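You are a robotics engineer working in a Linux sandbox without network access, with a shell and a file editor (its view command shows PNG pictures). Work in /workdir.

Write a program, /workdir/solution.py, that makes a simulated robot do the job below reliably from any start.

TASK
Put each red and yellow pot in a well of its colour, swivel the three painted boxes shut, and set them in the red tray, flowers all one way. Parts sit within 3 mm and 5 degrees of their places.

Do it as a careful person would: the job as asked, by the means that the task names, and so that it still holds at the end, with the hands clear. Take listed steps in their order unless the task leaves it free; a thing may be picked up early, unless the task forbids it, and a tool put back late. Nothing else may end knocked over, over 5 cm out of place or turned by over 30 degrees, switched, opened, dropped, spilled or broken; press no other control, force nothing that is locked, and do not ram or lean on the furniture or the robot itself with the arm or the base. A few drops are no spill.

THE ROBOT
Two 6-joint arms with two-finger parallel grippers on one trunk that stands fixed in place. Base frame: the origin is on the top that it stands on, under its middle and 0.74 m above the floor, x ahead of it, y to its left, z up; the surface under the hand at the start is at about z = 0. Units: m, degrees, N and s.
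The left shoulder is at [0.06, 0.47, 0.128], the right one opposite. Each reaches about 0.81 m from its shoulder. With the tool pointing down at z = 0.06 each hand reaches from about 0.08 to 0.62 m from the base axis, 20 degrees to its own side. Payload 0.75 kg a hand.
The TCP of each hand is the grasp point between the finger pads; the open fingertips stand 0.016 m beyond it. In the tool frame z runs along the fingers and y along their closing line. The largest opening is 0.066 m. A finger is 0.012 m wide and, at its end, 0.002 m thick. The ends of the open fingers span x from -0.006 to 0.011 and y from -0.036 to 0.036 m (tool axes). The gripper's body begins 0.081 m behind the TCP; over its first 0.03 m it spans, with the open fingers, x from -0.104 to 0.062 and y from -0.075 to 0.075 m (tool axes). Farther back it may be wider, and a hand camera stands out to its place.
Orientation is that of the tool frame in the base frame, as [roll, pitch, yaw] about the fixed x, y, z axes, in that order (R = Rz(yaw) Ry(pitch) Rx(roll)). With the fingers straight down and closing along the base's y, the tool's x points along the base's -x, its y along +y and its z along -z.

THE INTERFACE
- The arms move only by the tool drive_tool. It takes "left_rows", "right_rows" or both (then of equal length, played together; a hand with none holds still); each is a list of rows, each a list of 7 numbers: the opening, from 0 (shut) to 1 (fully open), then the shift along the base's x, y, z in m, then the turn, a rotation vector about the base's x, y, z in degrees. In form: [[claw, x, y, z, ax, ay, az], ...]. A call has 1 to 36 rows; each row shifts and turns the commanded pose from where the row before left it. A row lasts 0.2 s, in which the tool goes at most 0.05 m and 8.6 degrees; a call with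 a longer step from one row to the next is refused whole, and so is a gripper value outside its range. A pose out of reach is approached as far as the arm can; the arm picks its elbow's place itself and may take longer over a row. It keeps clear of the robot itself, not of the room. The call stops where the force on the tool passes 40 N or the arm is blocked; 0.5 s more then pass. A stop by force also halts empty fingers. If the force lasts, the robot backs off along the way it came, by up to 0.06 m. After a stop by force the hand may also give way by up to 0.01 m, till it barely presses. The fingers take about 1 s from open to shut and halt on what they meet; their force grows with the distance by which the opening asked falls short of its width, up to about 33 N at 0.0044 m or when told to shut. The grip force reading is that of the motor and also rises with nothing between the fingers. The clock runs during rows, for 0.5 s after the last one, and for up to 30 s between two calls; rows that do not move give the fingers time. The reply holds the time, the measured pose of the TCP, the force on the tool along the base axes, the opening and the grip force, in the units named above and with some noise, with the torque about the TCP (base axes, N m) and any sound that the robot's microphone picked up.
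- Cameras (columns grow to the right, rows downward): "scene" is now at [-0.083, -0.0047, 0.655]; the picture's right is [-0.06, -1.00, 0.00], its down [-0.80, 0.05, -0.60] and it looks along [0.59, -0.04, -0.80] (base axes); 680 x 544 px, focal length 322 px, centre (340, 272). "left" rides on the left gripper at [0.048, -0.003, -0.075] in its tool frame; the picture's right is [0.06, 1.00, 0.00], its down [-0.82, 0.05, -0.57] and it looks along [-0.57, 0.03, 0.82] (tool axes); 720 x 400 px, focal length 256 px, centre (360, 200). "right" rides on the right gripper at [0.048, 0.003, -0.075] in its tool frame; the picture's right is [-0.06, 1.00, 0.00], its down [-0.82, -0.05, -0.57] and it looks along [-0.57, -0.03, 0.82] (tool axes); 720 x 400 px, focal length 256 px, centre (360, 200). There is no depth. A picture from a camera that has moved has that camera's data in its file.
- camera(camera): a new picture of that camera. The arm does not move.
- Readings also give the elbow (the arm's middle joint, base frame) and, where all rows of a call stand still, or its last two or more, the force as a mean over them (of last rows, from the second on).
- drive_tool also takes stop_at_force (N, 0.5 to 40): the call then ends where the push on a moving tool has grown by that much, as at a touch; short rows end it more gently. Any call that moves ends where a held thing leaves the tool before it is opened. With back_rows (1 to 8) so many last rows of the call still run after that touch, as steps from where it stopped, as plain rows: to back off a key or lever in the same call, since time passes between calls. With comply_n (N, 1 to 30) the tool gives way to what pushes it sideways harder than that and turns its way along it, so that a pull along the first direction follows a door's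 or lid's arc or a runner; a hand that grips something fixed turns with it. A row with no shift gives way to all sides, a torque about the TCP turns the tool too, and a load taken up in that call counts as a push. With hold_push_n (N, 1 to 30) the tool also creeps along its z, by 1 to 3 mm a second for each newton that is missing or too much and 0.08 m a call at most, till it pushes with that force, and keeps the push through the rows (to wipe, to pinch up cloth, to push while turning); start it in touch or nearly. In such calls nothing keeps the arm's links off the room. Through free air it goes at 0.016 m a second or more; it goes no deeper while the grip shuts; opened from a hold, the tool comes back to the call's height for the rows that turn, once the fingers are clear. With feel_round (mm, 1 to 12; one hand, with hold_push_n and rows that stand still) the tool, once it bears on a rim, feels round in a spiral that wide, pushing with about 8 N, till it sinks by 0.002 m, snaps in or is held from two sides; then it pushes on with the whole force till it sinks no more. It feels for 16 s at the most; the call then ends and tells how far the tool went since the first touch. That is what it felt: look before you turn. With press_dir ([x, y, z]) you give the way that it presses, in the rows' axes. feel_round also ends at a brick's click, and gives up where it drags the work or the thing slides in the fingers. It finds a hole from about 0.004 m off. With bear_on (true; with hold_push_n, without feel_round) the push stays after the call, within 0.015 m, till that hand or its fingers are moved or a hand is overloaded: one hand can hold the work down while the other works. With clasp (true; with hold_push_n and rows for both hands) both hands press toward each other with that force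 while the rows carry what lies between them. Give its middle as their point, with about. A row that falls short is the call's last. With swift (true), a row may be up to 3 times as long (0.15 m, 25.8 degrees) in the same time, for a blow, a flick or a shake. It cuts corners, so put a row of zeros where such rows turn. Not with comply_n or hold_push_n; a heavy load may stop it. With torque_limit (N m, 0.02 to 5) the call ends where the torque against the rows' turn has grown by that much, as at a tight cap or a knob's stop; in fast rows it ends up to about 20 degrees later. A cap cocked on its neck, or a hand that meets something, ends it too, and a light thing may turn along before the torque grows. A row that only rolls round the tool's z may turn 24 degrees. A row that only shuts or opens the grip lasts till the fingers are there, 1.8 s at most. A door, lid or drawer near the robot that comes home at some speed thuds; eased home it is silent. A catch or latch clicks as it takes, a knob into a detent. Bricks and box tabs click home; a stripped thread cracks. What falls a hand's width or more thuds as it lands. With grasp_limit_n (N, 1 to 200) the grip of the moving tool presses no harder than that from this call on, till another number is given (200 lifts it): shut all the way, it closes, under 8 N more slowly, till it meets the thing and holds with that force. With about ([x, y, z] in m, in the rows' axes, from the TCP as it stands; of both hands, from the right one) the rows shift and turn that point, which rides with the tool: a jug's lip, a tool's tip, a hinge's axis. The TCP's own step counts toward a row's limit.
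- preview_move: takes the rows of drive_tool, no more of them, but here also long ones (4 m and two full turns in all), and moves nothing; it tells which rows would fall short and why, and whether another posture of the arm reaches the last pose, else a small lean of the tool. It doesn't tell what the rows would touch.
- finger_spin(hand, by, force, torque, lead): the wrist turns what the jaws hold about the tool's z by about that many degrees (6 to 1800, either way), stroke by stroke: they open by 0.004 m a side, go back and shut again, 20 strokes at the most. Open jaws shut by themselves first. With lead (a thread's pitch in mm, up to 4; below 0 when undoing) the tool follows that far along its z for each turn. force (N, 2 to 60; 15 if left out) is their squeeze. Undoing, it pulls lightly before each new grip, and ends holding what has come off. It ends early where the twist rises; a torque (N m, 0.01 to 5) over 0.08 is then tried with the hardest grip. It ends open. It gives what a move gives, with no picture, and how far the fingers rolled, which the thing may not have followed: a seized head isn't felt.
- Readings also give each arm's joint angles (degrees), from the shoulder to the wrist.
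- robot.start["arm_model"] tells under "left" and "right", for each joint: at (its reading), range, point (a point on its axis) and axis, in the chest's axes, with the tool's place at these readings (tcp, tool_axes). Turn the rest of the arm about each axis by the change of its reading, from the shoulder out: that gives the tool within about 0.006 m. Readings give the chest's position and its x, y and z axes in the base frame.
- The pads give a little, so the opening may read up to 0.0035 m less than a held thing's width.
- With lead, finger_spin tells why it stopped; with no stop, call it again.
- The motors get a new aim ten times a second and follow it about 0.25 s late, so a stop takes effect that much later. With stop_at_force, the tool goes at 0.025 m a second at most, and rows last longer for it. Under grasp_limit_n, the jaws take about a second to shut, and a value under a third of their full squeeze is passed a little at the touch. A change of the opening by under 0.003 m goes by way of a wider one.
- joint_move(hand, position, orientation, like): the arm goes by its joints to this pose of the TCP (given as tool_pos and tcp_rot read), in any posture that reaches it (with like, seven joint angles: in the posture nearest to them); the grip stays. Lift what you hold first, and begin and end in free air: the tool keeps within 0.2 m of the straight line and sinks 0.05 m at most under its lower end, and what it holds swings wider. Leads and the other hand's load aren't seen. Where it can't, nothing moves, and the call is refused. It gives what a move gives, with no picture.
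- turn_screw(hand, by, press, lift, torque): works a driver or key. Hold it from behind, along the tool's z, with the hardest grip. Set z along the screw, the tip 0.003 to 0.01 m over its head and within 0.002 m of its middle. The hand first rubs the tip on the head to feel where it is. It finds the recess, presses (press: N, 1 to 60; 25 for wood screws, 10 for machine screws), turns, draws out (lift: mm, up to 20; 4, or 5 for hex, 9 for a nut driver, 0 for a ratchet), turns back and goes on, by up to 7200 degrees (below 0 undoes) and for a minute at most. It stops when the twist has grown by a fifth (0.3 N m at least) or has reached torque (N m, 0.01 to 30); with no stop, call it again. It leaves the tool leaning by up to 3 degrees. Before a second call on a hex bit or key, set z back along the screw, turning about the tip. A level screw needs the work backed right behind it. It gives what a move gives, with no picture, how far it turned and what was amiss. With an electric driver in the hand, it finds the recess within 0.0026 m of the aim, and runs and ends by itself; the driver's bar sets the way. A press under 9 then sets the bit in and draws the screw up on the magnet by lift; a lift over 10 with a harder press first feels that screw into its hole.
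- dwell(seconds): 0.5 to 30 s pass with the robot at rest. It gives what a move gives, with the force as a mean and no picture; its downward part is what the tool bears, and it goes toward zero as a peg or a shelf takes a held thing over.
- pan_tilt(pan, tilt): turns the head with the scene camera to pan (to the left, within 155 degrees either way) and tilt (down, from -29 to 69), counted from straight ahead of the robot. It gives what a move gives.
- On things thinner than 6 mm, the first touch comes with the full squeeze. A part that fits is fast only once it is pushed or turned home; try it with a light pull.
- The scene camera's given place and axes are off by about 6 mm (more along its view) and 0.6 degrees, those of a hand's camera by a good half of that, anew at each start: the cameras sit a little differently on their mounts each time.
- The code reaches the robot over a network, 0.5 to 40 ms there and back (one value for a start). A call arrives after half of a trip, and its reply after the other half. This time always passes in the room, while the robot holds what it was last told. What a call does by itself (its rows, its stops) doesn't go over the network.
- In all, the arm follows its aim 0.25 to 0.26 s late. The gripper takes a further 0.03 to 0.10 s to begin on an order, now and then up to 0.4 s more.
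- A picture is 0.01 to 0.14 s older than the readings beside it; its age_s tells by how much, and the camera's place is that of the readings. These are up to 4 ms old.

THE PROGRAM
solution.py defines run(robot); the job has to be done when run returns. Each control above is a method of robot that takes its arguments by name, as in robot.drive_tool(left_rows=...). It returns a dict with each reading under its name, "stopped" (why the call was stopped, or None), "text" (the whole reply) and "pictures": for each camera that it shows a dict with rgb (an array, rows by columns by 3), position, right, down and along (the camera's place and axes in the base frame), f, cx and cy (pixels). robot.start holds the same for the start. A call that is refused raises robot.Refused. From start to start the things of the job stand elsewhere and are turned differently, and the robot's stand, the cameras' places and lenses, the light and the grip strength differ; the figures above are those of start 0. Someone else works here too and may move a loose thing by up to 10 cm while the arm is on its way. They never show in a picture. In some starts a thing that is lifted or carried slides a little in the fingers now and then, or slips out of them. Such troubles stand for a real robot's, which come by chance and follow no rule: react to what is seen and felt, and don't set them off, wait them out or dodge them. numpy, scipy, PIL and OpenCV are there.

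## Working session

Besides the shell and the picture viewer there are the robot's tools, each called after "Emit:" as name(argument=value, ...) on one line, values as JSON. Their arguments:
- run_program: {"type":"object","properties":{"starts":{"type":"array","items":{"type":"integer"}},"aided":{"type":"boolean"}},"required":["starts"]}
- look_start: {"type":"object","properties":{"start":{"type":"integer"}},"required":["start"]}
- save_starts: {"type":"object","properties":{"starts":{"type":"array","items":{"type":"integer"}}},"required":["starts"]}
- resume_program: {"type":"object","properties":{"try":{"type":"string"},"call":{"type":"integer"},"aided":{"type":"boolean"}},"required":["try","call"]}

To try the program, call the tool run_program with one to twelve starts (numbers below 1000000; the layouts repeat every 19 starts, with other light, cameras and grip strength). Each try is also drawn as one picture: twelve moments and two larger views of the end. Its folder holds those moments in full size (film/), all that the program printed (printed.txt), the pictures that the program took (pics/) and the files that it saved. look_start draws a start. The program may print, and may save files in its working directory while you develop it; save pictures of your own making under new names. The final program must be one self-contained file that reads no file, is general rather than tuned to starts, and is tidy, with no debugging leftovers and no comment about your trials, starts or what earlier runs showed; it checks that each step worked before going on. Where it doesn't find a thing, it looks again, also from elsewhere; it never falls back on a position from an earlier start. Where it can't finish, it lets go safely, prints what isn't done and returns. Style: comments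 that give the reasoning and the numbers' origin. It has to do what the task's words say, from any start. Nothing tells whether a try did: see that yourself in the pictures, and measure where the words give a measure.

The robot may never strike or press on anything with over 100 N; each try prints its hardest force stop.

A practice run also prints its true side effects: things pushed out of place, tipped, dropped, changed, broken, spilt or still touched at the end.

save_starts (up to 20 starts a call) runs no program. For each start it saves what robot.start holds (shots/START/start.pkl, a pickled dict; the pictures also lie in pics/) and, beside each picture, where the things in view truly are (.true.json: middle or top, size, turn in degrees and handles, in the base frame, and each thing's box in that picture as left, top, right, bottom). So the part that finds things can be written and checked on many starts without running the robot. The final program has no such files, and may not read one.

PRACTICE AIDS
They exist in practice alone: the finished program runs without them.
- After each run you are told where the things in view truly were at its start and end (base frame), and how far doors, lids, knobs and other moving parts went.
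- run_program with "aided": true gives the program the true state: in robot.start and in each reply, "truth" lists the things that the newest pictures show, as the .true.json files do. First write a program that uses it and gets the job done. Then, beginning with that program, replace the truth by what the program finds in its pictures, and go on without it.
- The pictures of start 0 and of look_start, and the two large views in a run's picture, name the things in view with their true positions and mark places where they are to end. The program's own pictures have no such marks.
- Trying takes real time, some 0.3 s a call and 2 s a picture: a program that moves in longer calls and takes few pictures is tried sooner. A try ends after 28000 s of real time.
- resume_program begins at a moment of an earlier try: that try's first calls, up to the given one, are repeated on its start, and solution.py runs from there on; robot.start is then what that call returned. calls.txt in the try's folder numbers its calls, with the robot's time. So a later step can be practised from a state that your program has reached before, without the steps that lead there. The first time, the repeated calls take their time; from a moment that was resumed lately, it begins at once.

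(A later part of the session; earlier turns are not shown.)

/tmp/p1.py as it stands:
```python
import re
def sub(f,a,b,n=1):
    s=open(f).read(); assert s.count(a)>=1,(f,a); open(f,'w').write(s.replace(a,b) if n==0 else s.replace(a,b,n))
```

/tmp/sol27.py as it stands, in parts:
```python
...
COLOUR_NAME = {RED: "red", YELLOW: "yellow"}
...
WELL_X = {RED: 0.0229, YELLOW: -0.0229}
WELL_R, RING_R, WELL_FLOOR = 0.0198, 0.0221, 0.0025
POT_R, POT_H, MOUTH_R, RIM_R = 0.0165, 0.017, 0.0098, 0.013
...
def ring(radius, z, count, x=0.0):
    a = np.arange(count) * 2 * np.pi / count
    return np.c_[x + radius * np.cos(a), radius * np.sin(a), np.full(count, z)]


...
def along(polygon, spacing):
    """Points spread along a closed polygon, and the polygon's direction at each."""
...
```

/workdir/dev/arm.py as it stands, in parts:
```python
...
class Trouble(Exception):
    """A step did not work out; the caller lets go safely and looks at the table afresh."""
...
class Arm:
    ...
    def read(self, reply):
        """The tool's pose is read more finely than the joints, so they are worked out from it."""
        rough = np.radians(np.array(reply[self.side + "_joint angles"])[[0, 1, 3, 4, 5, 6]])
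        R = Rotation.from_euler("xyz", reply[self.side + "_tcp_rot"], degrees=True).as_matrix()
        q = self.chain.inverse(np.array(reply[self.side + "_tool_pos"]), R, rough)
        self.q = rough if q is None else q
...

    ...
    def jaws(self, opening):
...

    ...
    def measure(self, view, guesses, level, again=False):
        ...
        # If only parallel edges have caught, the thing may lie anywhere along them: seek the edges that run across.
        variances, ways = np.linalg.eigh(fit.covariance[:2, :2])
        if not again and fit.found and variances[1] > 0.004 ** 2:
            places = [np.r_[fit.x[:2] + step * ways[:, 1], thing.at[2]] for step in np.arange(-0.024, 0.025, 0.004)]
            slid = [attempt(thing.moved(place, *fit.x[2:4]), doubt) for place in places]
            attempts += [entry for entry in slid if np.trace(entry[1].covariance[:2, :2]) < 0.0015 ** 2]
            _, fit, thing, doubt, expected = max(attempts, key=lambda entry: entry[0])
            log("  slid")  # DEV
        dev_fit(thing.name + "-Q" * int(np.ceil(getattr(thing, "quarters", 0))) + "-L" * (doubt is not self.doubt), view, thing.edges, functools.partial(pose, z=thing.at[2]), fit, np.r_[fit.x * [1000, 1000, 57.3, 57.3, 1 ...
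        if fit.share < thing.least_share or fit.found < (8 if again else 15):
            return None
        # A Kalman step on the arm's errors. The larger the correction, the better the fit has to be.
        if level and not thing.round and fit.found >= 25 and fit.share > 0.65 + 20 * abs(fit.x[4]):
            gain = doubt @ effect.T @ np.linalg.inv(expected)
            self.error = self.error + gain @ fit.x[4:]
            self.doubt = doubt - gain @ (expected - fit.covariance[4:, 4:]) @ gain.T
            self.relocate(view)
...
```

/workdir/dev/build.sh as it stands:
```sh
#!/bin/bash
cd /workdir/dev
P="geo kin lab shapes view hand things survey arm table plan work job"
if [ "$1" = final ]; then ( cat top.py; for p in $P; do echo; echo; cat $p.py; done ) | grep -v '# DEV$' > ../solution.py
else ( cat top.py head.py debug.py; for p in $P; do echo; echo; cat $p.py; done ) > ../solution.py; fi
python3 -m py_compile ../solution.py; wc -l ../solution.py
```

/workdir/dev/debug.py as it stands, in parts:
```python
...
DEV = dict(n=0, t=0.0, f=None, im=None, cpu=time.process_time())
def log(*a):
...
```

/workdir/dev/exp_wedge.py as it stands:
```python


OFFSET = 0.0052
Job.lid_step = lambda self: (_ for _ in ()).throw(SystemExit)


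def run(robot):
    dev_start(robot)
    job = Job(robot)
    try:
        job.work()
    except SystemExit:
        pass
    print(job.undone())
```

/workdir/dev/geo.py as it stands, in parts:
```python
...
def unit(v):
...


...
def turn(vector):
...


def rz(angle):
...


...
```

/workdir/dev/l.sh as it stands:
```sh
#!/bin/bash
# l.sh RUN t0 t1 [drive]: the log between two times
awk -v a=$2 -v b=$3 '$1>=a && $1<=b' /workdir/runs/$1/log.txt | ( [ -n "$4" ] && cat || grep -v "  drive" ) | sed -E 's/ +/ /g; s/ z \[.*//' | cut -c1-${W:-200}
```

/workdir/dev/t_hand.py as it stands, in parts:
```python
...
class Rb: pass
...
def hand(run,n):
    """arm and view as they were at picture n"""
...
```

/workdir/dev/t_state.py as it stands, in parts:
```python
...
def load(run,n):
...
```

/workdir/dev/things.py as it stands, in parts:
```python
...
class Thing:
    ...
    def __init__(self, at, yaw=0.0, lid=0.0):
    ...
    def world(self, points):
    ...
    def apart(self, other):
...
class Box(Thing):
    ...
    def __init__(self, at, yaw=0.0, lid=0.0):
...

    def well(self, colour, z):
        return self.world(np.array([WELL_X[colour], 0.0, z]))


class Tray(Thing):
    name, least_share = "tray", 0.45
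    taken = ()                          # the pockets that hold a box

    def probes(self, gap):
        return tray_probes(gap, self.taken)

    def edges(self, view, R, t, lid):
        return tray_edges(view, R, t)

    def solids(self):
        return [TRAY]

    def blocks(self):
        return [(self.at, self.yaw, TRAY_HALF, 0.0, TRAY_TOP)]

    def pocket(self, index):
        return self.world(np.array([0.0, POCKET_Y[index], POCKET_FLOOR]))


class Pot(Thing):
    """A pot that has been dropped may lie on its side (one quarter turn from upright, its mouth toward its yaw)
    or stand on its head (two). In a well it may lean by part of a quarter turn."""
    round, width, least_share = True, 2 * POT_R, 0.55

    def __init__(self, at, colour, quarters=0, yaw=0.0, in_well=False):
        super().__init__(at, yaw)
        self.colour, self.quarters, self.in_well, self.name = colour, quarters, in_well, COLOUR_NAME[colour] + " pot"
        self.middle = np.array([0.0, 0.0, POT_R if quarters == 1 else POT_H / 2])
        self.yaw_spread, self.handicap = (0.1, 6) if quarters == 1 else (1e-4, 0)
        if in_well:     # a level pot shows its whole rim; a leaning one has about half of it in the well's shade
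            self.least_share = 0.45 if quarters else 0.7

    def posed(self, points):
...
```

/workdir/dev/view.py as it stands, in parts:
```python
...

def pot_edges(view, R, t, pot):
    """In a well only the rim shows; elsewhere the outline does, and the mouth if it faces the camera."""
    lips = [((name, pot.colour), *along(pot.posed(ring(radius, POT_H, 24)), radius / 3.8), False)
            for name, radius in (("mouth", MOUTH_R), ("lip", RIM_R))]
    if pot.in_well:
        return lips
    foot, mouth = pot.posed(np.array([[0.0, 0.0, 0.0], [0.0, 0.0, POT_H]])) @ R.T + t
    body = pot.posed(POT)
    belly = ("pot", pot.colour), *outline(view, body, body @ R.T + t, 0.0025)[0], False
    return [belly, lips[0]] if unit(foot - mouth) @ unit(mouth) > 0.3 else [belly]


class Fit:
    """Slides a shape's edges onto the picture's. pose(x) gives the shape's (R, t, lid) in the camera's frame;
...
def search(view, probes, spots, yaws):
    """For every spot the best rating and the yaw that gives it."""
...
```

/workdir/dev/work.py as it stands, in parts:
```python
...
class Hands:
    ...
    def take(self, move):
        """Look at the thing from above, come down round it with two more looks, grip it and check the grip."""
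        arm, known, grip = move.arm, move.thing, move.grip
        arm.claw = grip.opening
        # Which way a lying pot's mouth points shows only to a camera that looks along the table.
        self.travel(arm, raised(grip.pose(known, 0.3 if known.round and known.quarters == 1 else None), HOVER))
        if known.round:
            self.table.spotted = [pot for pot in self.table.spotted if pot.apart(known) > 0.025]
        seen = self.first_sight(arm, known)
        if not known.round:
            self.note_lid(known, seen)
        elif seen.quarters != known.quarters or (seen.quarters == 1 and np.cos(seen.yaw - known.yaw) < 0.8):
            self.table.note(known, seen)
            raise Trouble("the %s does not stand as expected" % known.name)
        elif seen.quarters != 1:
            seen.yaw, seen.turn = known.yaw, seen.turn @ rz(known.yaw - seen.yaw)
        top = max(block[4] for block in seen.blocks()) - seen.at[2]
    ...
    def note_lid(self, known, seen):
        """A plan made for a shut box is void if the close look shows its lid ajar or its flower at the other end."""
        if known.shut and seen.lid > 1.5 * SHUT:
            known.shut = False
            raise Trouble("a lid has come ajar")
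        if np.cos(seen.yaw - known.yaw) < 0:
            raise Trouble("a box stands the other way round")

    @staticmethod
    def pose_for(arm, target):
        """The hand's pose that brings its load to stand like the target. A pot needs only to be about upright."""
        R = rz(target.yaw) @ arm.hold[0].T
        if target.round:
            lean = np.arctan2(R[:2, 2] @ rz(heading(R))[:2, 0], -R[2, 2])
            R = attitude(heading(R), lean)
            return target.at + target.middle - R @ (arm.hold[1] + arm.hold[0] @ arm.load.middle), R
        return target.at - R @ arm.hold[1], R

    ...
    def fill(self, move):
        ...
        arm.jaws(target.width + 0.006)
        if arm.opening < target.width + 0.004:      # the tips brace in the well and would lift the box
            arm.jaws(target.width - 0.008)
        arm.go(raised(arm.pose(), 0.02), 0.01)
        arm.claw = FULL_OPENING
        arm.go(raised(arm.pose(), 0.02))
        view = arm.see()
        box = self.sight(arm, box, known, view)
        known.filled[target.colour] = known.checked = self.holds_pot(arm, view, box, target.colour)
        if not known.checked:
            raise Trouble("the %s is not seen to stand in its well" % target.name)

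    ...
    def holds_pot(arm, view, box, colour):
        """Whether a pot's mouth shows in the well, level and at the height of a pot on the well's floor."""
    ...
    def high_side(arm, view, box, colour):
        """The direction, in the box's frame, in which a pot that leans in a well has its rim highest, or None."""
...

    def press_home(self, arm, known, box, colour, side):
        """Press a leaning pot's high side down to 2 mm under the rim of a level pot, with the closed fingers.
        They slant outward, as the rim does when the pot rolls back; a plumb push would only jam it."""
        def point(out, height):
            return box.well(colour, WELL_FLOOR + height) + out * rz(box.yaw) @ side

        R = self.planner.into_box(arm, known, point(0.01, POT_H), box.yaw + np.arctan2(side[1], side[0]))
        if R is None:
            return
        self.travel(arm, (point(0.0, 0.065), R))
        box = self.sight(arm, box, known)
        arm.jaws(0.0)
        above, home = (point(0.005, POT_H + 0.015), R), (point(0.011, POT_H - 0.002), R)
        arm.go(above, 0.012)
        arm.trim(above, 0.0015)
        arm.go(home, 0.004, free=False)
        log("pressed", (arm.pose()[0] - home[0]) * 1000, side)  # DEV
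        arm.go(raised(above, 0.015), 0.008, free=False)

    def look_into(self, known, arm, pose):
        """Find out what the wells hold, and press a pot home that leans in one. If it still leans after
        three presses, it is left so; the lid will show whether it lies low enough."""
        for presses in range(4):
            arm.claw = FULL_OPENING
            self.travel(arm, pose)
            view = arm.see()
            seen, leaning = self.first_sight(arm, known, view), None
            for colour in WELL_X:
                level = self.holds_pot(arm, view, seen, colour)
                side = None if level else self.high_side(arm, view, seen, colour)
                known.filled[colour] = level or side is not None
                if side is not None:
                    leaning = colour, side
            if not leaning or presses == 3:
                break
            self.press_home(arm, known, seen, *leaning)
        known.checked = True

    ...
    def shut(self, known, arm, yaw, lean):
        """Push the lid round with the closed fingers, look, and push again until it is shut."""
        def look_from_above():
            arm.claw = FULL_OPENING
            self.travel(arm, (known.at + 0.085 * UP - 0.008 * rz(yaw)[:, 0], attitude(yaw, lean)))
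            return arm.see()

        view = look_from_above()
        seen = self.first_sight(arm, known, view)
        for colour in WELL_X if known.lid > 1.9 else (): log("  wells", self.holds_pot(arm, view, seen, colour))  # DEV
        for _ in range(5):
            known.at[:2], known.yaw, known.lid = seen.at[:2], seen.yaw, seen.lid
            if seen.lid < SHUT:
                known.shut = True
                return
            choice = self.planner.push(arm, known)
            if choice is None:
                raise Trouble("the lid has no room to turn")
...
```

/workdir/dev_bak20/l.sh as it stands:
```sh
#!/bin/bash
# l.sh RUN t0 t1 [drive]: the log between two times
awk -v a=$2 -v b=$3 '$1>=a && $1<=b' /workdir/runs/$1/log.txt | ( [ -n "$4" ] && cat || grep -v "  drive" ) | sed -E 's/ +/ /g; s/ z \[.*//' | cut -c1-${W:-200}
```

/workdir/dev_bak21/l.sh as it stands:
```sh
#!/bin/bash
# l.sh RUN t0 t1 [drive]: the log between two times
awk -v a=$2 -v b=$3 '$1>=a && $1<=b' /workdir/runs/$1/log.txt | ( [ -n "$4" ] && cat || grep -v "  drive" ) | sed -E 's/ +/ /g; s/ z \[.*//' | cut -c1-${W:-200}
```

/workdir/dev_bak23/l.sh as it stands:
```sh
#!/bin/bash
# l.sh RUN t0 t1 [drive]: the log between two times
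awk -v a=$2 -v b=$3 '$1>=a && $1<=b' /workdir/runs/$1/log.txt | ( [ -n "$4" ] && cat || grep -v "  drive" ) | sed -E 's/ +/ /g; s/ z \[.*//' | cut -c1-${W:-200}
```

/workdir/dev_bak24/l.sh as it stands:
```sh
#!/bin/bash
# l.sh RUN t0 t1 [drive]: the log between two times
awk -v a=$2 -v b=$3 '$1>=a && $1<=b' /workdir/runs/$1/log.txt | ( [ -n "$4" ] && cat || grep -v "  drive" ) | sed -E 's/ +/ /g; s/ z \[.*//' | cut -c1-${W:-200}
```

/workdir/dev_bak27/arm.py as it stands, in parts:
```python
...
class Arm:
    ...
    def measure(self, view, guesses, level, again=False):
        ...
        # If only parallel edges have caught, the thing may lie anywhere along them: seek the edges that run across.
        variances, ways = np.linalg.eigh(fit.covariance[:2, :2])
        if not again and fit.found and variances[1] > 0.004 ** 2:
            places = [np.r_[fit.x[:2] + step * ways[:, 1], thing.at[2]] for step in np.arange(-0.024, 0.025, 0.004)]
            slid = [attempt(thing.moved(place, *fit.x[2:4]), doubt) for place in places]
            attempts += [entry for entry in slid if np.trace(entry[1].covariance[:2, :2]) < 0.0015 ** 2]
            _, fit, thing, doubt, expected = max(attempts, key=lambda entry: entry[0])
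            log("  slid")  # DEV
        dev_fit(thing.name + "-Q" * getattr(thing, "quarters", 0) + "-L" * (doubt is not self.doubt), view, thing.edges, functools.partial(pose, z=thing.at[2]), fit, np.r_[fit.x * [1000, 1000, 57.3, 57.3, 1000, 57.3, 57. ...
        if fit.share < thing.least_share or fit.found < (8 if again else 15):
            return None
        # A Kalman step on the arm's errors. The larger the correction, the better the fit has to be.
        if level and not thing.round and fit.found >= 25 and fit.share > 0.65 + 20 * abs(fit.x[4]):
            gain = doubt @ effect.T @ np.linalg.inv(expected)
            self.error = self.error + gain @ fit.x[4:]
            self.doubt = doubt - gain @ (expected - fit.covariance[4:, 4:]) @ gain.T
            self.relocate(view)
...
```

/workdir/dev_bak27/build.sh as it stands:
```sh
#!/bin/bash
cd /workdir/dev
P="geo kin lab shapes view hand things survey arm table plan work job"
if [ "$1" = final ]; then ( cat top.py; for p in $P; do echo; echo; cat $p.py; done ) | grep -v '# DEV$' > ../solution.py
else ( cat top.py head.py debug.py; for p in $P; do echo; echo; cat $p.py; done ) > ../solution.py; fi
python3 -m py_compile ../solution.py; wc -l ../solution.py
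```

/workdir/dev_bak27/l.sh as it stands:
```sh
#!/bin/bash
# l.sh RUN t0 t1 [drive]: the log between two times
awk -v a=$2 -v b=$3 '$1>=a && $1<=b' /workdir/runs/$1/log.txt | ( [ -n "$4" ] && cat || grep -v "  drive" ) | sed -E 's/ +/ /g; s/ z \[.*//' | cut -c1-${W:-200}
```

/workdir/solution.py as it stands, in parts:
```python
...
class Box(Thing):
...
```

```bash
cd /workdir/dev; cat table.py
```

```text
# ---- What is known of the table ----

SHOULDER = (0.06, 0.47)     # of the left arm, from the task; the right one is opposite


def robot_blocks():
    """The head's pole with its foot, and each arm's turret with its plate, as the cameras show them."""
    def post(x, y, radius, top):
        return np.array([x, y, 0.0]), 0.0, np.zeros(2), radius, top

    turrets = [post(SHOULDER[0], side * SHOULDER[1], radius, top)
               for side in (-1, 1) for radius, top in ((0.115, 0.016), (0.1, 0.19))]
    return [post(0, 0, 0.052, 0.06), post(0, 0, 0.035, 1.0)] + turrets


class Table:
    """Where the things of the job stand, and how much room the others leave, as the scene camera last saw it."""

    def __init__(self):
        self.boxes, self.pots, self.tray = [], [], None
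        self.unseen = []            # boxes that are known but were not found this time
        self.doubtful = []          # blobs that may be partly hidden pots
        self.spotted = []           # pots that a hand's camera found and the scene camera may not see
        self.toppled = []           # pots that a hand's camera found not to stand upright
        self.mishaps = []           # places where a load was lost or put down in an unknown way
        self.strangers = None       # the doubtful blobs of the first survey
        self.searched = np.zeros(CELLS.shape[:2], bool)     # cells that a hand's camera has searched for pots
        self.clear = np.ones((1, len(MAP_X), len(MAP_Y)), np.float32)       # distance from clutter, layer by layer
        self.allowed = None         # cells where a part of the job can stand
        self.unswept = None         # cells where the scene camera cannot rule a pot out
        self.inland = None          # distance of each cell from the table's edge

    def things(self):
        return self.boxes + self.pots + ([self.tray] if self.tray else [])

    def wanted(self, colour):
        """How many wells of this colour are still empty."""
        return 3 - sum(box.filled[colour] for box in self.boxes + self.unseen)

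    def note(self, pot, seen):
        """Keep in mind how a close look showed a pot to lie; None if it has been taken away."""
        self.toppled = [other for other in self.toppled if other.apart(pot) > 0.02]
        if seen and seen.quarters:
            self.toppled.append(seen.moved(pot.at))

    def guises(self, thing):
        """Other ways in which a pot may lie at its place. The lamp's nut and beads could pass for toppled pots,
        so these count only near a mishap, and not where something has stood from the start."""
        if not (thing.round and any(np.linalg.norm(place - thing.at) < 0.25 for place in self.mishaps)
                and thing.clear_of(self.strangers, 0.03)):
            return []
        return [Pot(thing.at, thing.colour, quarters) for quarters in (0, 2)] + [
            Pot(thing.at, thing.colour, 1, yaw) for yaw in np.radians(np.arange(0, 360, 22.5))]

    def survey(self, view):
        backdrop = find_backdrop(view)
        self.allowed = (distance_to(backdrop) > 0.012) & (gap_to(robot_blocks(), CELLS) > 0.005)
        self.survey_boxes(view, self.survey_tray(view))
        if self.tray:
            self.tray.hide_in(view, 1)
        self.survey_pots(view)
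        if self.strangers is None:
            self.strangers = self.doubtful
        self.unswept = ~swept(view)
        for thing in self.things():
            thing.hide_in(view, 3)
        self.map_clutter(view, backdrop)

    def survey_tray(self, view):
        """Finds the tray, and returns the boxes that were left in its pockets and whose lids still show there."""
        before, self.tray = self.tray, find_tray(view, self.allowed)
        if not (before and self.tray):
            return []
        self.tray.yaw = wrap(self.tray.yaw + np.pi * (np.cos(self.tray.yaw - before.yaw) < 0))
        lid = np.vstack([along(rectangle(BOX_HALF - inset, LID_TOP), 0.008)[0] for inset in (0.004, 0.010)])
        stayed = []
        for box in self.boxes:
            there = box.following(before, self.tray)
            shows = among(view.labels(view.project(there.world(lid))), PALE).mean() > 0.7
            if box.pocket is not None and box.shut and shows:
                stayed.append(box)
                box.at, box.yaw = there.at, there.yaw
        return stayed

    def survey_boxes(self, view, stayed):
        """Finds the other boxes: first with their lids as last seen, and failing that with lids at any angle."""
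        for box in stayed:
            box.hide_in(view, 1)
        known, count = [box for box in self.boxes + self.unseen if box not in stayed], 3 - len(stayed)
        lids = {round(max(box.lid, 0.0) * 5) / 5 for box in known} or {LID_OPEN}
        found = find_boxes(view, self.allowed, lids, count) if count else []
        if len(found) < count or any(box.rating < 0.82 for box in found):
            found = find_boxes(view, self.allowed, np.radians([0, 12, 25, 40, 55, 70, 85, 100, 115, 130]), count)
        # What close looks have shown of a box goes over to the one found that has changed least from it.
        slots = known + [None] * (count - len(known))
        order = min(itertools.permutations(slots), key=lambda order: sum(
            0.2 if old is None else box.apart(old) + 0.05 * abs(box.lid - old.lid) for box, old in zip(found, order)))
        for box, old in zip(found, order):
            if old:
                box.filled, box.checked, box.shut = old.filled, old.checked, old.shut and box.lid < 0.15
                if box.shut:
                    box.lid = 0.0
            box.hide_in(view, 1)
            self.relate(box)
        self.boxes, self.unseen = stayed + found, [old for old in order[len(found):] if old]

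    def relate(self, box):
        """Notes whether a box lies on the tray, or in a pocket, which then places it better than the picture does."""
        if self.tray:
            box.on_tray = gap_to(self.tray.blocks(), box.world(prism(BOX_HALF, 0.0, 0.0))).min() < -0.008
            for index in range(3):
                off = np.linalg.norm((self.tray.pocket(index) - box.at)[:2])
                if off < 0.012 and abs(np.sin(box.yaw - self.tray.yaw)) < 0.15:
                    box.pocket, box.at = index, self.tray.pocket(index)
                    box.yaw = wrap(self.tray.yaw + np.pi * (np.cos(box.yaw - self.tray.yaw) < 0))
        if box.on_tray and box.pocket is None:
            box.at[2] = TRAY_TOP - 0.004

    def survey_pots(self, view):
        """Finds the pots. One that only a hand's camera saw is kept until bare cloth shows at its place."""
        self.pots, self.doubtful = [], []
        self.spotted = [pot for pot in self.spotted
                        if (view.labels(view.project(pot.world(ring(0.008, POT_H / 2, 8)))) == TABLE).mean() < 0.7]
        for colour in WELL_X:
            blobs = find_pots(view, self.allowed, colour)
            # The lamp's brass nut is the nearest look-alike, but it cannot match both a pot's disc and its outline.
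            sure = [pot for pot in blobs if pot.rating > (0.75 if pot.rating + pot.share > 1.64 else 0.95)]
            sure += [pot for pot in self.spotted if pot.colour == colour and pot.clear_of(sure, 0.025)]
            for pot in sure:
                self.pots.append(next((other.moved(pot.at) for other in self.toppled if pot.apart(other) < 0.02), pot))
            self.doubtful += [pot for pot in blobs if pot.clear_of(sure, 0.025)]

    def missing(self, colour):
        """How many pots of this colour are still to be found."""
        return self.wanted(colour) - sum(pot.colour == colour for pot in self.pots)

    def hiding_place(self):
        """The likeliest place that is left for a missing pot, or None: a blob of its colour or a patch of table that
        no camera has seen, best by a box or by a mishap."""
        bodies = [block for thing in self.things() for block in thing.blocks()[:1]] + robot_blocks()
        hidden = self.unswept & self.allowed & (gap_to(bodies, CELLS) > 0.013) & (self.clear[0] > 0.008)
        size = cv2.blur((hidden & ~self.searched).astype(np.float32), (7, 7))
        for blob in self.doubtful:
            if self.missing(blob.colour) > 0:
                hidden[cell_of(blob.at)], size[cell_of(blob.at)] = True, 1.0 + blob.rating
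        reach = np.hypot(CELLS[..., 0] - SHOULDER[0], np.abs(CELLS[..., 1]) - SHOULDER[1])
        suspects = self.boxes + [Pot(place, RED) for place in self.mishaps]
        away = gap_to([block for thing in suspects for block in thing.blocks()], CELLS)
        merit = np.where(hidden & ~self.searched & (size > 0.08) & (reach < 0.66) & (CELLS[..., 0] > 0.0),
                         size - 15 * np.maximum(away, 0), -np.inf)
        return CELLS[np.unravel_index(merit.argmax(), merit.shape)] if merit.max() > -np.inf else None

    def map_clutter(self, view, backdrop):
        """For each layer, the distance to whatever else hides the table. Such a thing may stand as tall as the
        picture allows, except that the leaflets lean back. Dark pixels are the robot itself or shadows."""
        def strange(z):
            return among(view.labels(view.project(CELLS + z * UP)), (OTHER, WOOD, RED, YELLOW, WHITE))

        cloth = np.argwhere(view.labels(view.project(CELLS)) == TABLE)[:, ::-1].astype(np.int32)
        on_table = cv2.fillConvexPoly(np.zeros(backdrop.shape, np.uint8), cv2.convexHull(cloth), 1) > 0
        self.inland = distance_to(~on_table)
        solid = strange(0.0) & on_table & ~backdrop & (CELLS[..., 0] > 0.0) & (gap_to(robot_blocks(), CELLS) > 0.02)
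        solid = cv2.morphologyEx(solid.astype(np.uint8), cv2.MORPH_OPEN, np.ones((3, 3), np.uint8)) > 0
        behind_foot = np.cumsum(backdrop, 0) * CELL
        layers = []
        for z in np.arange(0, 0.3, LEVEL):
            solid &= strange(z)
            layers.append(distance_to(solid | (backdrop & (behind_foot > LEAFLET_LEAN * z))))
        self.clear = np.minimum(np.array(layers + [np.ones_like(layers[0])]), 1.0)

    def blocks(self, without=()):
        return robot_blocks() + [block for thing in self.things() if thing not in without for block in thing.blocks()]

    def room(self, points, blocks):
        """Distance of each point from the nearest obstacle."""
        layer = np.clip(points[..., 2] / LEVEL, 0, len(self.clear) - 1).astype(int)
        return np.minimum(self.clear[(layer,) + cell_of(points)], gap_to(blocks, points))
```

```bash
cd /workdir/dev; python3 - <<'E'
exec(open('/tmp/p1.py').read())
sub('things.py','''        if in_well:     # a level pot shows its whole rim; a leaning one has about half of it in the well's shade
            self.least_share = 0.45 if quarters else 0.7
''','')
sub('things.py',''' In a well it may lean by part of a quarter turn."""''','"""')
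sub('things.py','''    def __init__(self, at, colour, quarters=0, yaw=0.0, in_well=False):
        super().__init__(at, yaw)
        self.colour, self.quarters, self.in_well, self.name = colour, quarters, in_well, COLOUR_NAME[colour] + " pot"
''','''    def __init__(self, at, colour, quarters=0, yaw=0.0):
        super().__init__(at, yaw)
        self.colour, self.quarters, self.name = colour, quarters, COLOUR_NAME[colour] + " pot"
''')
sub('things.py','''    def well(self, colour, z):
        return self.world(np.array([WELL_X[colour], 0.0, z]))
''','''    def well(self, colour, z):
        return self.world(np.array([WELL_X[colour], 0.0, z]))

    def content(self, view, colour):
        """Whether a close picture shows a pot in this well and, if it leans, the direction in the box's frame
        in which its rim is highest. Level or wedged, a pot has its mouth within 3 mm of the same place."""
        def pose(x):
            R = rz(self.yaw) @ turn([x[3], x[4], 0.0])
            foot = self.well(colour, WELL_FLOOR + POT_H) + x[:3] - POT_H * R[:, 2]
            return view.axes @ R, view.axes @ (foot - view.place), 0.0

        def best(guesses):
            spread = np.diag([0.002, 0.002, 0.002, 0.1, 0.1]) ** 2
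            fits = [Fit(view, lambda *_: rim_edges(Pot(self.at, colour)), pose, guess, spread, (8, 5, 3, 2))
                    for guess in guesses]
            return max(fits, key=lambda fit: fit.merit - fit.surprise)

        # A level pot shows nearly its whole rim, and the fit is good to 3 degrees.
        level = best([x, y, -0.001, 0.0, 0.0] for x, y, _ in ring(0.002, 0.0, 4))
        log("in well", colour, "share %.2f" % level.share, level.x * [1000, 1000, 1000, 57.3, 57.3])  # DEV
        if level.share > 0.7 and np.linalg.norm(level.x[3:]) < np.radians(4.0):
            return True, None
        # A leaning one shows over half of it; an empty well's painted floor matches less.
        leaning = best([0.0, 0.0, 0.002, x, y] for tilt in (0.35, 0.65) for x, y, _ in ring(tilt, 0.0, 8))
        log("aslant", colour, "share %.2f" % leaning.share, leaning.x * [1000, 1000, 1000, 57.3, 57.3])  # DEV
        if leaning.share > 0.52:
            return True, unit(np.array([-leaning.x[4], leaning.x[3], 0.0]))
        return False, None
''')
sub('view.py','''def pot_edges(view, R, t, pot):
    """In a well only the rim shows; elsewhere the outline does, and the mouth if it faces the camera."""
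    lips = [((name, pot.colour), *along(pot.posed(ring(radius, POT_H, 24)), radius / 3.8), False)
            for name, radius in (("mouth", MOUTH_R), ("lip", RIM_R))]
    if pot.in_well:
        return lips
''','''def rim_edges(pot):
    """The inner and the outer edge of a pot's rim, which is all that shows of it in a well."""
    return [((name, pot.colour), *along(pot.posed(ring(radius, POT_H, 24)), radius / 3.8), False)
            for name, radius in (("mouth", MOUTH_R), ("lip", RIM_R))]


def pot_edges(view, R, t, pot):
    """The pot's outline, and its mouth if that faces the camera."""
''')
sub('view.py','[belly, lips[0]]','[belly, rim_edges(pot)[0]]')
s=open('work.py').read()
a=s.index('    @staticmethod\n    def holds_pot'); b=s.index('    def press_home')
open('work.py','w').write(s[:a]+s[b:])
sub('work.py','''        known.filled[target.colour] = known.checked = self.holds_pot(arm, view, box, target.colour)
        if not known.checked:
''','''        there, high_side = box.content(view, target.colour)
        known.filled[target.colour] = known.checked = there and high_side is None
        if not known.checked:
''')
sub('work.py','''                level = self.holds_pot(arm, view, seen, colour)
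                side = None if level else self.high_side(arm, view, seen, colour)
                known.filled[colour] = level or side is not None
''','''                known.filled[colour], side = seen.content(view, colour)
''')
sub('work.py','log("  wells", self.holds_pot(arm, view, seen, colour))','log("  wells", seen.content(view, colour))')
sub('work.py','''        if known.round:
            self.table.spotted = [pot for pot in self.table.spotted if pot.apart(known) > 0.025]
''','''        if arm.opening < grip.opening - 0.01:
            arm.jaws(0.0)
            raise Trouble("something keeps the %s hand from opening" % arm.side)
        if known.round:
            self.table.spotted = [pot for pot in self.table.spotted if pot.apart(known) > 0.025]
''')
sub('arm.py','"-Q" * int(np.ceil(getattr(thing, "quarters", 0)))','"-Q" * getattr(thing, "quarters", 0)')
E
grep -n "in_well\|holds_pot\|high_side\|seen.share" *.py | grep -v "^t_"; cat geo.py; grep -n "opening" ../runs/028_start2012/log.txt | head -3; python3 - <<'E'
import pickle,glob,re,numpy as np
# how wide the jaws are at the first picture of each take
out=[]
for d in sorted(glob.glob('/workdir/runs/02[3478]*')):
    want=None
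    for l in open(d+'/log.txt'):
        m=re.search(r'STEP .* open (\d+)',l)
        if m: want=int(m[1])
        m=re.search(r'fit #(\d+)',l)
        if m and want:
            r=pickle.load(open(d+'/d/%03d.pkl'%int(m[1]),'rb')); out.append(r['opening']*1000-want); want=None
print(len(out),np.percentile(out,[0,1,50,99,100]))
E
```

```text
arm.py:321:        seen.share = fit.share  # DEV
exp_nut.py:17:                seen = job.first_sight(arm, Pot(at, colour)); print(name, "share %.2f quarters %d" % (seen.share, seen.quarters))
work.py:276:        there, high_side = box.content(view, target.colour)
work.py:277:        known.filled[target.colour] = known.checked = there and high_side is None
work.py:432:            log("seat check", miss[:, 2] * 1000, miss.mean(0) * 1000, "share %.2f lid %.1f" % (seen.share, np.degrees(seen.lid)))  # DEV
# ---- Rotations and kinematics ----

UP = np.array([0.0, 0.0, 1.0])


def unit(v):
    return np.asarray(v, float) / np.linalg.norm(v)


def rotvec(R):
    return Rotation.from_matrix(R).as_rotvec()


def turn(vector):
    return Rotation.from_rotvec(vector).as_matrix()


def rz(angle):
    c, s = np.cos(angle), np.sin(angle)
    return np.array([[c, -s, 0.0], [s, c, 0.0], [0.0, 0.0, 1.0]])


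def wrap(angle):
    return (angle + np.pi) % (2 * np.pi) - np.pi
538 [-0.8 -0.6  0.   2.7  3. ]
```

```bash
cd /workdir/dev; sed -i 's/OFFSET = 0.0052$/OFFSET = 0.0048/' exp_wedge.py; ./build.sh; cat > /tmp/t.py <<'E'
exec(open('/workdir/dev/t_hand.py').read())
for c in pickle.load(open('/tmp/w3.pkl','rb'))[:14]:
    a,v,r=hand(c['run'],c['n']); v.place,v.axes=c['place'],c['axes']; t=time.process_time()
    print(c['run'],c['n'],c['colour'],Box(c['at'],c['yaw'],c['lid']).content(v,c['colour']),'%.2f'%(time.process_time()-t))
E
python3 /tmp/t.py; cat exp_wedge.py >> ../solution.py
```

```text
2427 ../solution.py
031_start2014 13 3 (True, array([-0.8,  0.6,  0. ])) 0.21
031_start2014 15 3 (True, array([-0.8,  0.6,  0. ])) 0.20
031_start2014 15 4 (False, None) 0.19
031_start2014 17 3 (True, None) 0.04
031_start2014 17 4 (False, None) 0.19
031_start2014 24 4 (True, None) 0.04
031_start2014 31 3 (True, None) 0.04
031_start2014 38 4 (True, None) 0.04
031_start2014 45 4 (True, array([-0.7,  0.7,  0. ])) 0.20
031_start2014 47 3 (True, None) 0.04
031_start2014 47 4 (True, array([0., 1., 0.])) 0.20
031_start2014 49 3 (True, None) 0.04
031_start2014 49 4 (True, None) 0.04
031_start2014 56 3 (True, None) 0.03
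```

Emit:
run_program(starts=[2014,2016,2017,2021])

```text
start 2014: the program ran to its end; ended at 269 s after 175 calls; force stops 0; side effects: none; picture: runs/032_start2014/film.png
truly, at the start (base frame, m): red gift tray middle [0.321, -0.085, 0.008], turned -119.0 degrees; painted pine box middle [0.268, 0.161, 0.013], turned -129.0 degrees; yellow pot middle [0.116, 0.043, 0.009], turned 46.0 degrees; red pot middle [0.509, -0.279, 0.009], turned -60.0 degrees; painted pine box middle [0.476, 0.279, 0.013], turned -54.0 degrees; yellow pot middle [0.136, -0.166, 0.009], turned 91.0 degrees; red pot middle [0.478, -0.083, 0.009], turned 12.0 degrees; painted pine box middle [0.424, -0.309, 0.013], turned -97.0 degrees; yellow pot middle [0.199, -0.25, 0.009], turned 160.0 degrees; red pot middle [0.342, -0.298, 0.009], turned -63.0 degrees; painted swivel lid middle [0.326, 0.228, 0.03], turned to 130.0 degrees (shut 0.0, open 135.0); painted swivel lid middle [0.436, -0.222, 0.03], turned to 130.0 degrees (shut 0.0, open 135.0); gift set leaflet middle [0.621, -0.007, 0.133], turned -89.0 degrees; painted swivel lid middle [0.426, 0.352, 0.03], turned to 130.0 degrees (shut 0.0, open 135.0); brass top nut middle [0.298, -0.43, 0.023], turned -90.0 degrees; green bead middle [0.293, -0.505, 0.028], turned -90.0 degrees
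truly, at the end (base frame, m): red gift tray middle [0.321, -0.085, 0.008], turned -119.0 degrees; painted pine box middle [0.268, 0.161, 0.013], turned -128.0 degrees; yellow pot middle [0.462, 0.299, 0.011], turned 28.0 degrees; red pot middle [0.253, 0.145, 0.011], turned -117.0 degrees; painted pine box middle [0.476, 0.279, 0.013], turned -54.0 degrees; yellow pot middle [0.282, 0.179, 0.011], turned -114.0 degrees; red pot middle [0.487, 0.259, 0.011], turned 18.0 degrees; painted pine box middle [0.423, -0.309, 0.013], turned -97.0 degrees; yellow pot middle [0.425, -0.286, 0.011], turned 23.0 degrees; red pot middle [0.421, -0.33, 0.011], turned -6.0 degrees; green bead middle [0.293, -0.505, 0.028], turned -90.0 degrees; brass top nut middle [0.298, -0.43, 0.023], turned -90.0 degrees; red bead middle [0.293, -0.585, 0.02], turned -90.0 degrees; short lamp arm middle [0.388, -0.515, 0.012], turned -88.0 degrees; painted swivel lid middle [0.426, 0.352, 0.03], turned to 130.0 degrees (shut 0.0, open 135.0); long lamp arm middle [0.463, -0.525, 0.012], turned -88.0 degrees
truly, parts that move: painted swivel lid turns from 0 (shut) to 135 (open) degrees: 130 at the start, 129.9 to 130 on the way, 129.9 at the end; painted swivel lid turns from 0 (shut) to 135 (open) degrees: 130 at the start, 130 to 130 on the way, 130 at the end; painted swivel lid turns from 0 (shut) to 135 (open) degrees: 130 at the start, 130 to 130 on the way, 130 at the end; painted swivel lid turns from 0 (shut) to 135 (open) degrees: 130 at the start, 129.9 to 130 on the way, 130 at the end; painted swivel lid turns from 0 (shut) to 135 (open) degrees: 130 at the start, 130 to 130 on the way, 130 at the end
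[(3, 'lid(s) not shut'), (3, 'box(es) not in the tray')]

start 2016: the program ran to its end; ended at 449 s after 247 calls; force stops 1, the hardest at 46 N; side effects: none; picture: runs/032_start2016/film.png
truly, at the start (base frame, m): red gift tray middle [0.307, 0.034, 0.008], turned -90.0 degrees; painted pine box middle [0.179, 0.211, 0.013], turned -92.0 degrees; yellow pot middle [0.227, -0.363, 0.009], turned -24.0 degrees; red pot middle [0.313, -0.132, 0.009], turned -106.0 degrees; painted pine box middle [0.489, 0.29, 0.013], turned -135.0 degrees; yellow pot middle [0.185, -0.02, 0.009], turned 177.0 degrees; red pot middle [0.413, -0.021, 0.009], turned 57.0 degrees; painted pine box middle [0.158, -0.284, 0.013], turned 6.0 degrees; yellow pot middle [0.089, -0.089, 0.009], turned 69.0 degrees; red pot middle [0.374, -0.315, 0.009], turned 28.0 degrees; painted swivel lid middle [0.185, 0.3, 0.03], turned to 130.0 degrees (shut 0.0, open 135.0); gift set leaflet middle [0.559, -0.012, 0.133], turned -89.0 degrees; painted swivel lid middle [0.069, -0.29, 0.03], turned to 130.0 degrees (shut 0.0, open 135.0); brass top nut middle [0.248, -0.43, 0.023], turned -90.0 degrees; painted swivel lid middle [0.553, 0.35, 0.03], turned to 130.0 degrees (shut 0.0, open 135.0); green bead middle [0.243, -0.505, 0.028], turned -90.0 degrees
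truly, at the end (base frame, m): red gift tray middle [0.307, 0.034, 0.008], turned -90.0 degrees; painted pine box middle [0.182, 0.211, 0.013], turned -90.0 degrees; yellow pot middle [0.137, -0.285, 0.011], turned -53.0 degrees; red pot middle [0.184, 0.187, 0.011], turned -123.0 degrees; painted pine box middle [0.49, 0.289, 0.013], turned -137.0 degrees; yellow pot middle [0.182, 0.234, 0.011], turned -177.0 degrees; red pot middle [0.475, 0.275, 0.011], turned -87.0 degrees; painted pine box middle [0.158, -0.284, 0.013], turned 5.0 degrees; yellow pot middle [0.507, 0.307, 0.011], turned 37.0 degrees; red pot middle [0.18, -0.285, 0.011], turned -6.0 degrees; green bead middle [0.243, -0.505, 0.028], turned -90.0 degrees; brass top nut middle [0.248, -0.43, 0.023], turned -90.0 degrees; short lamp arm middle [0.338, -0.515, 0.012], turned -88.0 degrees; red bead middle [0.243, -0.585, 0.02], turned -90.0 degrees; long lamp arm middle [0.413, -0.525, 0.012], turned -88.0 degrees; painted swivel lid middle [0.184, 0.299, 0.03], turned to 130.0 degrees (shut 0.0, open 135.0)
truly, parts that move: painted swivel lid turns from 0 (shut) to 135 (open) degrees: 130 at the start, 130 to 130 on the way, 130 at the end; painted swivel lid turns from 0 (shut) to 135 (open) degrees: 130 at the start, 130 to 130 on the way, 130 at the end; painted swivel lid turns from 0 (shut) to 135 (open) degrees: 130 at the start, 130 to 130 on the way, 130 at the end; painted swivel lid turns from 0 (shut) to 135 (open) degrees: 130 at the start, 130 to 130.1 on the way, 130 at the end; painted swivel lid turns from 0 (shut) to 135 (open) degrees: 130 at the start, 130 to 130 on the way, 130 at the end; painted swivel lid turns from 0 (shut) to 135 (open) degrees: 130 at the start, 130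 to 130 on the way, 130 at the end
Setback: the red pot is not seen to stand in its well
Setback: the right arm was stopped: stopped in row 6 (right hand): the force on the tool passed its limit at 46 N (the readings are from after the stop); the commanded pose is now the measured one
Setback: the yellow pot is not where it was
[(3, 'lid(s) not shut'), (3, 'box(es) not in the tray')]

start 2017: the program ran to its end; ended at 316 s after 193 calls; force stops 0; side effects: none; picture: runs/032_start2017/film.png
truly, at the start (base frame, m): red gift tray middle [0.322, 0.072, 0.008], turned -79.0 degrees; painted pine box middle [0.142, 0.178, 0.013], turned 20.0 degrees; yellow pot middle [0.491, 0.111, 0.009], turned -1.0 degrees; red pot middle [0.381, -0.271, 0.009], turned -11.0 degrees; painted pine box middle [0.338, 0.307, 0.013], turned 89.0 degrees; yellow pot middle [0.469, 0.039, 0.009], turned -31.0 degrees; red pot middle [0.472, -0.056, 0.009], turned -58.0 degrees; painted pine box middle [0.124, -0.148, 0.013], turned 55.0 degrees; yellow pot middle [0.142, 0.05, 0.009], turned -96.0 degrees; red pot middle [0.217, -0.153, 0.009], turned -128.0 degrees; painted swivel lid middle [0.334, 0.218, 0.03], turned to 130.0 degrees (shut 0.0, open 135.0); gift set leaflet middle [0.633, 0.063, 0.133], turned -91.0 degrees; painted swivel lid middle [0.058, 0.15, 0.03], turned to 130.0 degrees (shut 0.0, open 135.0); painted swivel lid middle [0.072, -0.219, 0.03], turned to 130.0 degrees (shut 0.0, open 135.0); brass top nut middle [0.298, -0.38, 0.023], turned -90.0 degrees; green bead middle [0.293, -0.455, 0.028], turned -90.0 degrees
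truly, at the end (base frame, m): red gift tray middle [0.322, 0.072, 0.008], turned -79.0 degrees; painted pine box middle [0.146, 0.182, 0.013], turned 15.0 degrees; yellow pot middle [0.337, 0.282, 0.011], turned 85.0 degrees; red pot middle [0.139, -0.127, 0.011], turned 19.0 degrees; painted pine box middle [0.338, 0.307, 0.013], turned 89.0 degrees; yellow pot middle [0.124, 0.178, 0.011], turned -139.0 degrees; red pot middle [0.168, 0.185, 0.011], turned 6.0 degrees; painted pine box middle [0.124, -0.148, 0.013], turned 55.0 degrees; yellow pot middle [0.113, -0.165, 0.011], turned -98.0 degrees; red pot middle [0.338, 0.328, 0.011], turned -144.0 degrees; green bead middle [0.293, -0.455, 0.028], turned -90.0 degrees; red bead middle [0.293, -0.535, 0.02], turned -90.0 degrees; brass top nut middle [0.298, -0.38, 0.023], turned -90.0 degrees; short lamp arm middle [0.388, -0.465, 0.012], turned -88.0 degrees; long lamp arm middle [0.463, -0.475, 0.012], turned -88.0 degrees; marble lamp base middle [0.338, -0.7, 0.084], turned -90.0 degrees
truly, parts that move: painted swivel lid turns from 0 (shut) to 135 (open) degrees: 130 at the start, 129.9 to 130 on the way, 129.9 at the end; painted swivel lid turns from 0 (shut) to 135 (open) degrees: 130 at the start, 130 to 130 on the way, 130 at the end; painted swivel lid turns from 0 (shut) to 135 (open) degrees: 130 at the start, 130 to 130 on the way, 130 at the end; painted swivel lid turns from 0 (shut) to 135 (open) degrees: 130 at the start, 129.9 to 130 on the way, 129.9 at the end; painted swivel lid turns from 0 (shut) to 135 (open) degrees: 130 at the start, 130 to 130 on the way, 130 at the end; painted swivel lid turns from 0 (shut) to 135 (open) degrees: 130 at the start, 130 to 130 on the way, 130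 at the end; painted swivel lid turns from 0 (shut) to 135 (open) degrees: 130 at the start, 130 to 130 on the way, 130 at the end; painted swivel lid turns from 0 (shut) to 135 (open) degrees: 130 at the start, 130 to 130 on the way, 130 at the end
Setback: the yellow pot is not where it was
Setback: the yellow pot is not seen to stand in its well
[(3, 'lid(s) not shut'), (3, 'box(es) not in the tray')]

start 2021: the program ran to its end; ended at 358 s after 208 calls; force stops 0; side effects: none; picture: runs/032_start2021/film.png
truly, at the start (base frame, m): red gift tray middle [0.289, 0.088, 0.008], turned -102.0 degrees; painted pine box middle [0.207, 0.325, 0.013], turned -119.0 degrees; yellow pot middle [0.479, 0.002, 0.009], turned 127.0 degrees; red pot middle [0.3, -0.144, 0.009], turned -145.0 degrees; painted pine box middle [0.44, 0.306, 0.013], turned 108.0 degrees; yellow pot middle [0.542, -0.232, 0.009], turned 77.0 degrees; red pot middle [0.147, -0.295, 0.009], turned -145.0 degrees; painted pine box middle [0.408, -0.19, 0.013], turned -57.0 degrees; yellow pot middle [0.074, -0.075, 0.009], turned -54.0 degrees; red pot middle [0.124, -0.197, 0.009], turned 171.0 degrees; painted swivel lid middle [0.362, -0.114, 0.03], turned to 130.0 degrees (shut 0.0, open 135.0); painted swivel lid middle [0.465, 0.222, 0.03], turned to 130.0 degrees (shut 0.0, open 135.0); painted swivel lid middle [0.253, 0.4, 0.03], turned to 130.0 degrees (shut 0.0, open 135.0); gift set leaflet middle [0.635, 0.07, 0.133], turned -90.0 degrees; brass top nut middle [0.298, -0.38, 0.023], turned -90.0 degrees; green bead middle [0.293, -0.455, 0.028], turned -90.0 degrees
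truly, at the end (base frame, m): red gift tray middle [0.289, 0.088, 0.008], turned -102.0 degrees; painted pine box middle [0.207, 0.324, 0.013], turned -118.0 degrees; yellow pot middle [0.217, 0.346, 0.011], turned -113.0 degrees; red pot middle [0.198, 0.305, 0.011], turned 139.0 degrees; painted pine box middle [0.443, 0.307, 0.013], turned 107.0 degrees; yellow pot middle [0.396, -0.173, 0.011], turned 36.0 degrees; red pot middle [0.417, -0.211, 0.011], turned -86.0 degrees; painted pine box middle [0.406, -0.191, 0.013], turned -59.0 degrees; yellow pot middle [0.451, 0.284, 0.011], turned -17.0 degrees; red pot middle [0.439, 0.331, 0.011], turned 163.0 degrees; painted swivel lid middle [0.251, 0.401, 0.03], turned to 130.1 degrees (shut 0.0, open 135.0); green bead middle [0.293, -0.455, 0.028], turned -90.0 degrees; red bead middle [0.293, -0.535, 0.02], turned -90.0 degrees; brass top nut middle [0.298, -0.38, 0.023], turned -90.0 degrees; short lamp arm middle [0.388, -0.465, 0.012], turned -88.0 degrees; long lamp arm middle [0.463, -0.475, 0.012], turned -88.0 degrees
truly, parts that move: painted swivel lid turns from 0 (shut) to 135 (open) degrees: 130 at the start, 130 to 130 on the way, 130 at the end; painted swivel lid turns from 0 (shut) to 135 (open) degrees: 130 at the start, 130 to 130 on the way, 130 at the end; painted swivel lid turns from 0 (shut) to 135 (open) degrees: 130 at the start, 130 to 130 on the way, 130 at the end; painted swivel lid turns from 0 (shut) to 135 (open) degrees: 130 at the start, 130 to 130.1 on the way, 130.1 at the end; painted swivel lid turns from 0 (shut) to 135 (open) degrees: 130 at the start, 130 to 130 on the way, 130 at the end; painted swivel lid turns from 0 (shut) to 135 (open) degrees: 130 at the start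, 130 to 130 on the way, 130 at the end; painted swivel lid turns from 0 (shut) to 135 (open) degrees: 130 at the start, 130 to 130 on the way, 130 at the end; painted swivel lid turns from 0 (shut) to 135 (open) degrees: 130.1 at the start, 130.1 to 130.1 on the way, 130.1 at the end
Setback: the yellow pot is not seen to stand in its well
Setback: the yellow pot is not seen to stand in its well
[(3, 'lid(s) not shut'), (3, 'box(es) not in the tray')]
```

```bash
cd /workdir/runs; for r in 032_start2016 032_start2017 032_start2021; do echo == $r; grep -E "STEP (look|hunt)|OFFSET|pressed|aslant|TROUBLE|STOP" $r/log.txt | cut -c1-150 ; done; cd ../dev; ./l.sh 032_start2016 0 500 | grep -n -B14 -A3 "STOP" | cut -c1-220
```

```text
== 032_start2016
   38 STEP hunt [ 0.  -0.3  0. ] right 
   48 STEP hunt [ 0.1 -0.3  0. ] right 
   90 OFFSET [-2.4 -4.4  0.6]
   93 aslant 3 share 0.73 [  0.4   0.5   2.3 -30.5  16.2]
   93 TROUBLE the red pot is not seen to stand in its well 
   97 STEP look_into [ 150.3 -281.1] right 
  103 aslant 3 share 0.75 [  0.1   0.9   1.9 -31.8  16.9]
  103 aslant 4 share 0.31 [  1.2  -2.3   0.9 -19.  -14.4]
  112 STOP right t: 112.4 | left_tool_pos: [0.2719, 0.4716, 0.2661] | left_tcp_rot: [-178.5, -1.0, -179.2] | left_wrist_force: [-0.3, -0.3, 0.3] | lef
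  112 TROUBLE the right arm was stopped: stopped in row 6 (right hand): the force on the tool passed its limit at 46 N (the readings are from after th
  116 STEP look_into [ 150.  -281.1] right 
  122 aslant 4 share 0.21 [  0.4  -0.5   2.4 -29.5 -26. ]
  151 OFFSET [3.4 3.2 0.3]
  158 STEP hunt [ 0.  -0.3  0. ] right 
  168 STEP hunt [ 0.1 -0.3  0. ] right 
  186 TROUBLE the yellow pot is not where it was 
  191 STEP hunt [0.1 0.3 0. ] left 
  201 STEP hunt [0.2 0.3 0. ] left 
  219 STEP hunt [0.5 0.4 0. ] left 
  256 OFFSET [1.5 3.  0.6]
  300 OFFSET [1.6 4.3 0.2]
  310 STEP hunt [0.6 0.3 0. ] left 
  318 STEP hunt [0.6 0.4 0. ] left 
  329 STEP hunt [ 0.1 -0.3  0. ] right 
  348 STEP hunt [0.5 0.3 0. ] left 
  398 OFFSET [ 5.6 -3.8  2.2]
  438 OFFSET [ 4.2  0.9 -0.2]
== 032_start2017
   63 OFFSET [3.5 3.3 0.4]
   78 TROUBLE the yellow pot is not where it was 
  117 OFFSET [-0.8 -3.9  0.4]
  121 aslant 4 share 0.98 [ -0.8  -0.6   1.6 -17.5  -0.2]
  121 TROUBLE the yellow pot is not seen to stand in its well 
  125 STEP look_into [343.4 298. ] left 
  130 aslant 3 share 0.31 [ -1.1   2.3   2.3 -12.5  11.9]
  130 aslant 4 share 1.00 [-0.4 -0.1  1.6 -1.2 24.7]
  141 pressed [ 1.7 -1.5  3.2] [-1. -0.  0.]
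  147 aslant 3 share 0.29 [ -1.5   0.9   2.7 -25.7 -25.9]
  180 OFFSET [3.3 3.2 0.2]
  217 OFFSET [ 3.7  2.6 -1. ]
  266 OFFSET [ 1.7 -5.   2. ]
  308 OFFSET [ 3.7 -4.2  1.9]
== 032_start2021
   69 OFFSET [-4.2 -3.  -0. ]
  105 OFFSET [ 2.2 -3.9  0.1]
  109 aslant 4 share 0.79 [  0.6   0.    1.8  10.6 -14.9]
  109 TROUBLE the yellow pot is not seen to stand in its well 
  113 STEP look_into [ 421.8 -198.6] right 
  120 aslant 4 share 0.96 [  0.4   0.7   2.3   2.8 -25.6]
  132 pressed [0.7 1.  2.9] [1.  0.1 0. ]
  178 OFFSET [ 2.8 -3.9  0. ]
  182 aslant 4 share 1.00 [  0.8  -0.5   1.2 -14.1  14.3]
  182 TROUBLE the yellow pot is not seen to stand in its well 
  186 STEP look_into [460.3 308.6] left 
  192 aslant 3 share 0.27 [  0.2  -1.5   2.9 -14.1  12.5]
  192 aslant 4 share 1.00 [ 0.7 -0.1  2.  -5.1 24.6]
  204 pressed [ 1.4 -0.2  2. ] [-1.  -0.2  0. ]
  211 aslant 3 share 0.29 [ -0.2  -0.7   2.7 -25.6 -24.9]
  242 OFFSET [-1.3  3.   1.9]
  296 OFFSET [ 2.3  4.  -1.2]
  349 OFFSET [ 2.8 -2.2 -0.1]
54- 93 aslant 3 share 0.73 [ 0.4 0.5 2.3 -30.5 16.2]
55- 93 TROUBLE the red pot is not seen to stand in its well 
56- 93 travel right [ 260.2 -470. 250. ] yaw -0 room 0.016
57- 97 SURVEY #18 cpu 16 b(170,211,-92,l131|0.98 0.67) b(150,-281,6,l130|0.98 0.59) b(478,291,-135,l132|0.91 0.59) r(304,-130|0.97 0.81) r(404,-19|0.89 0.77) y(81,-87|1.00 1.00) y(177,-18|1.00 1.00) y(21
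58- 97 STEP look_into [ 150.3 -281.1] right 
59- 97 travel right [ 150.3 -281.1 85. ] yaw 96 room 0.016
60- 103 fit #19 box share 0.86 n 245 [ 147.4 -278.4 3.2 129.9 -0.1 0.1 0.3 0.3 0.3 0.1]
61- 103 offset [-3. 2.7 0.1] -3.0
62- 103 in well 3 share 0.48 [-1. -3. -0.1 2.4 -1.8]
63- 103 aslant 3 share 0.75 [ 0.1 0.9 1.9 -31.8 16.9]
64- 103 in well 4 share 0.27 [ 3.9 -0.9 -1.6 -0.7 -1.2]
65- 103 aslant 4 share 0.31 [ 1.2 -2.3 0.9 -19. -14.4]
66- 103 travel right [ 171.8 -278.7 67.6] yaw 60 room 0.016
67- 106 fit #20 box share 0.91 n 217 [ 149.7 -279.2 3.2 130.1 -0.6 0.3 0.2 0.1 0.2 0.1]
68: 112 STOP right t: 112.4 | left_tool_pos: [0.2719, 0.4716, 0.2661] | left_tcp_rot: [-178.5, -1.0, -179.2] | left_wrist_force: [-0.3, -0.3, 0.3] | left_moment: [0.01, 0.0, -0.01] | left_opening: 0.0661
69- 112 TROUBLE the right arm was stopped: stopped in row 6 (right hand): the force on the tool passed its limit at 46 N (the readings are from after the stop); the commanded pose is now the measured one
70- 112 travel right [ 260.2 -470. 250. ] yaw -0 room 0.016
71- 116 SURVEY #21 cpu 19 b(170,211,-92,l131|0.98 0.66) b(150,-281,6,l129R|0.98 0.62) b(478,291,-135,l131|0.91 0.58) r(304,-130|0.96 0.79) r(404,-19|0.88 0.77) y(81,-87|1.00 1.00) y(177,-18|1.00 1.00) y(
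```

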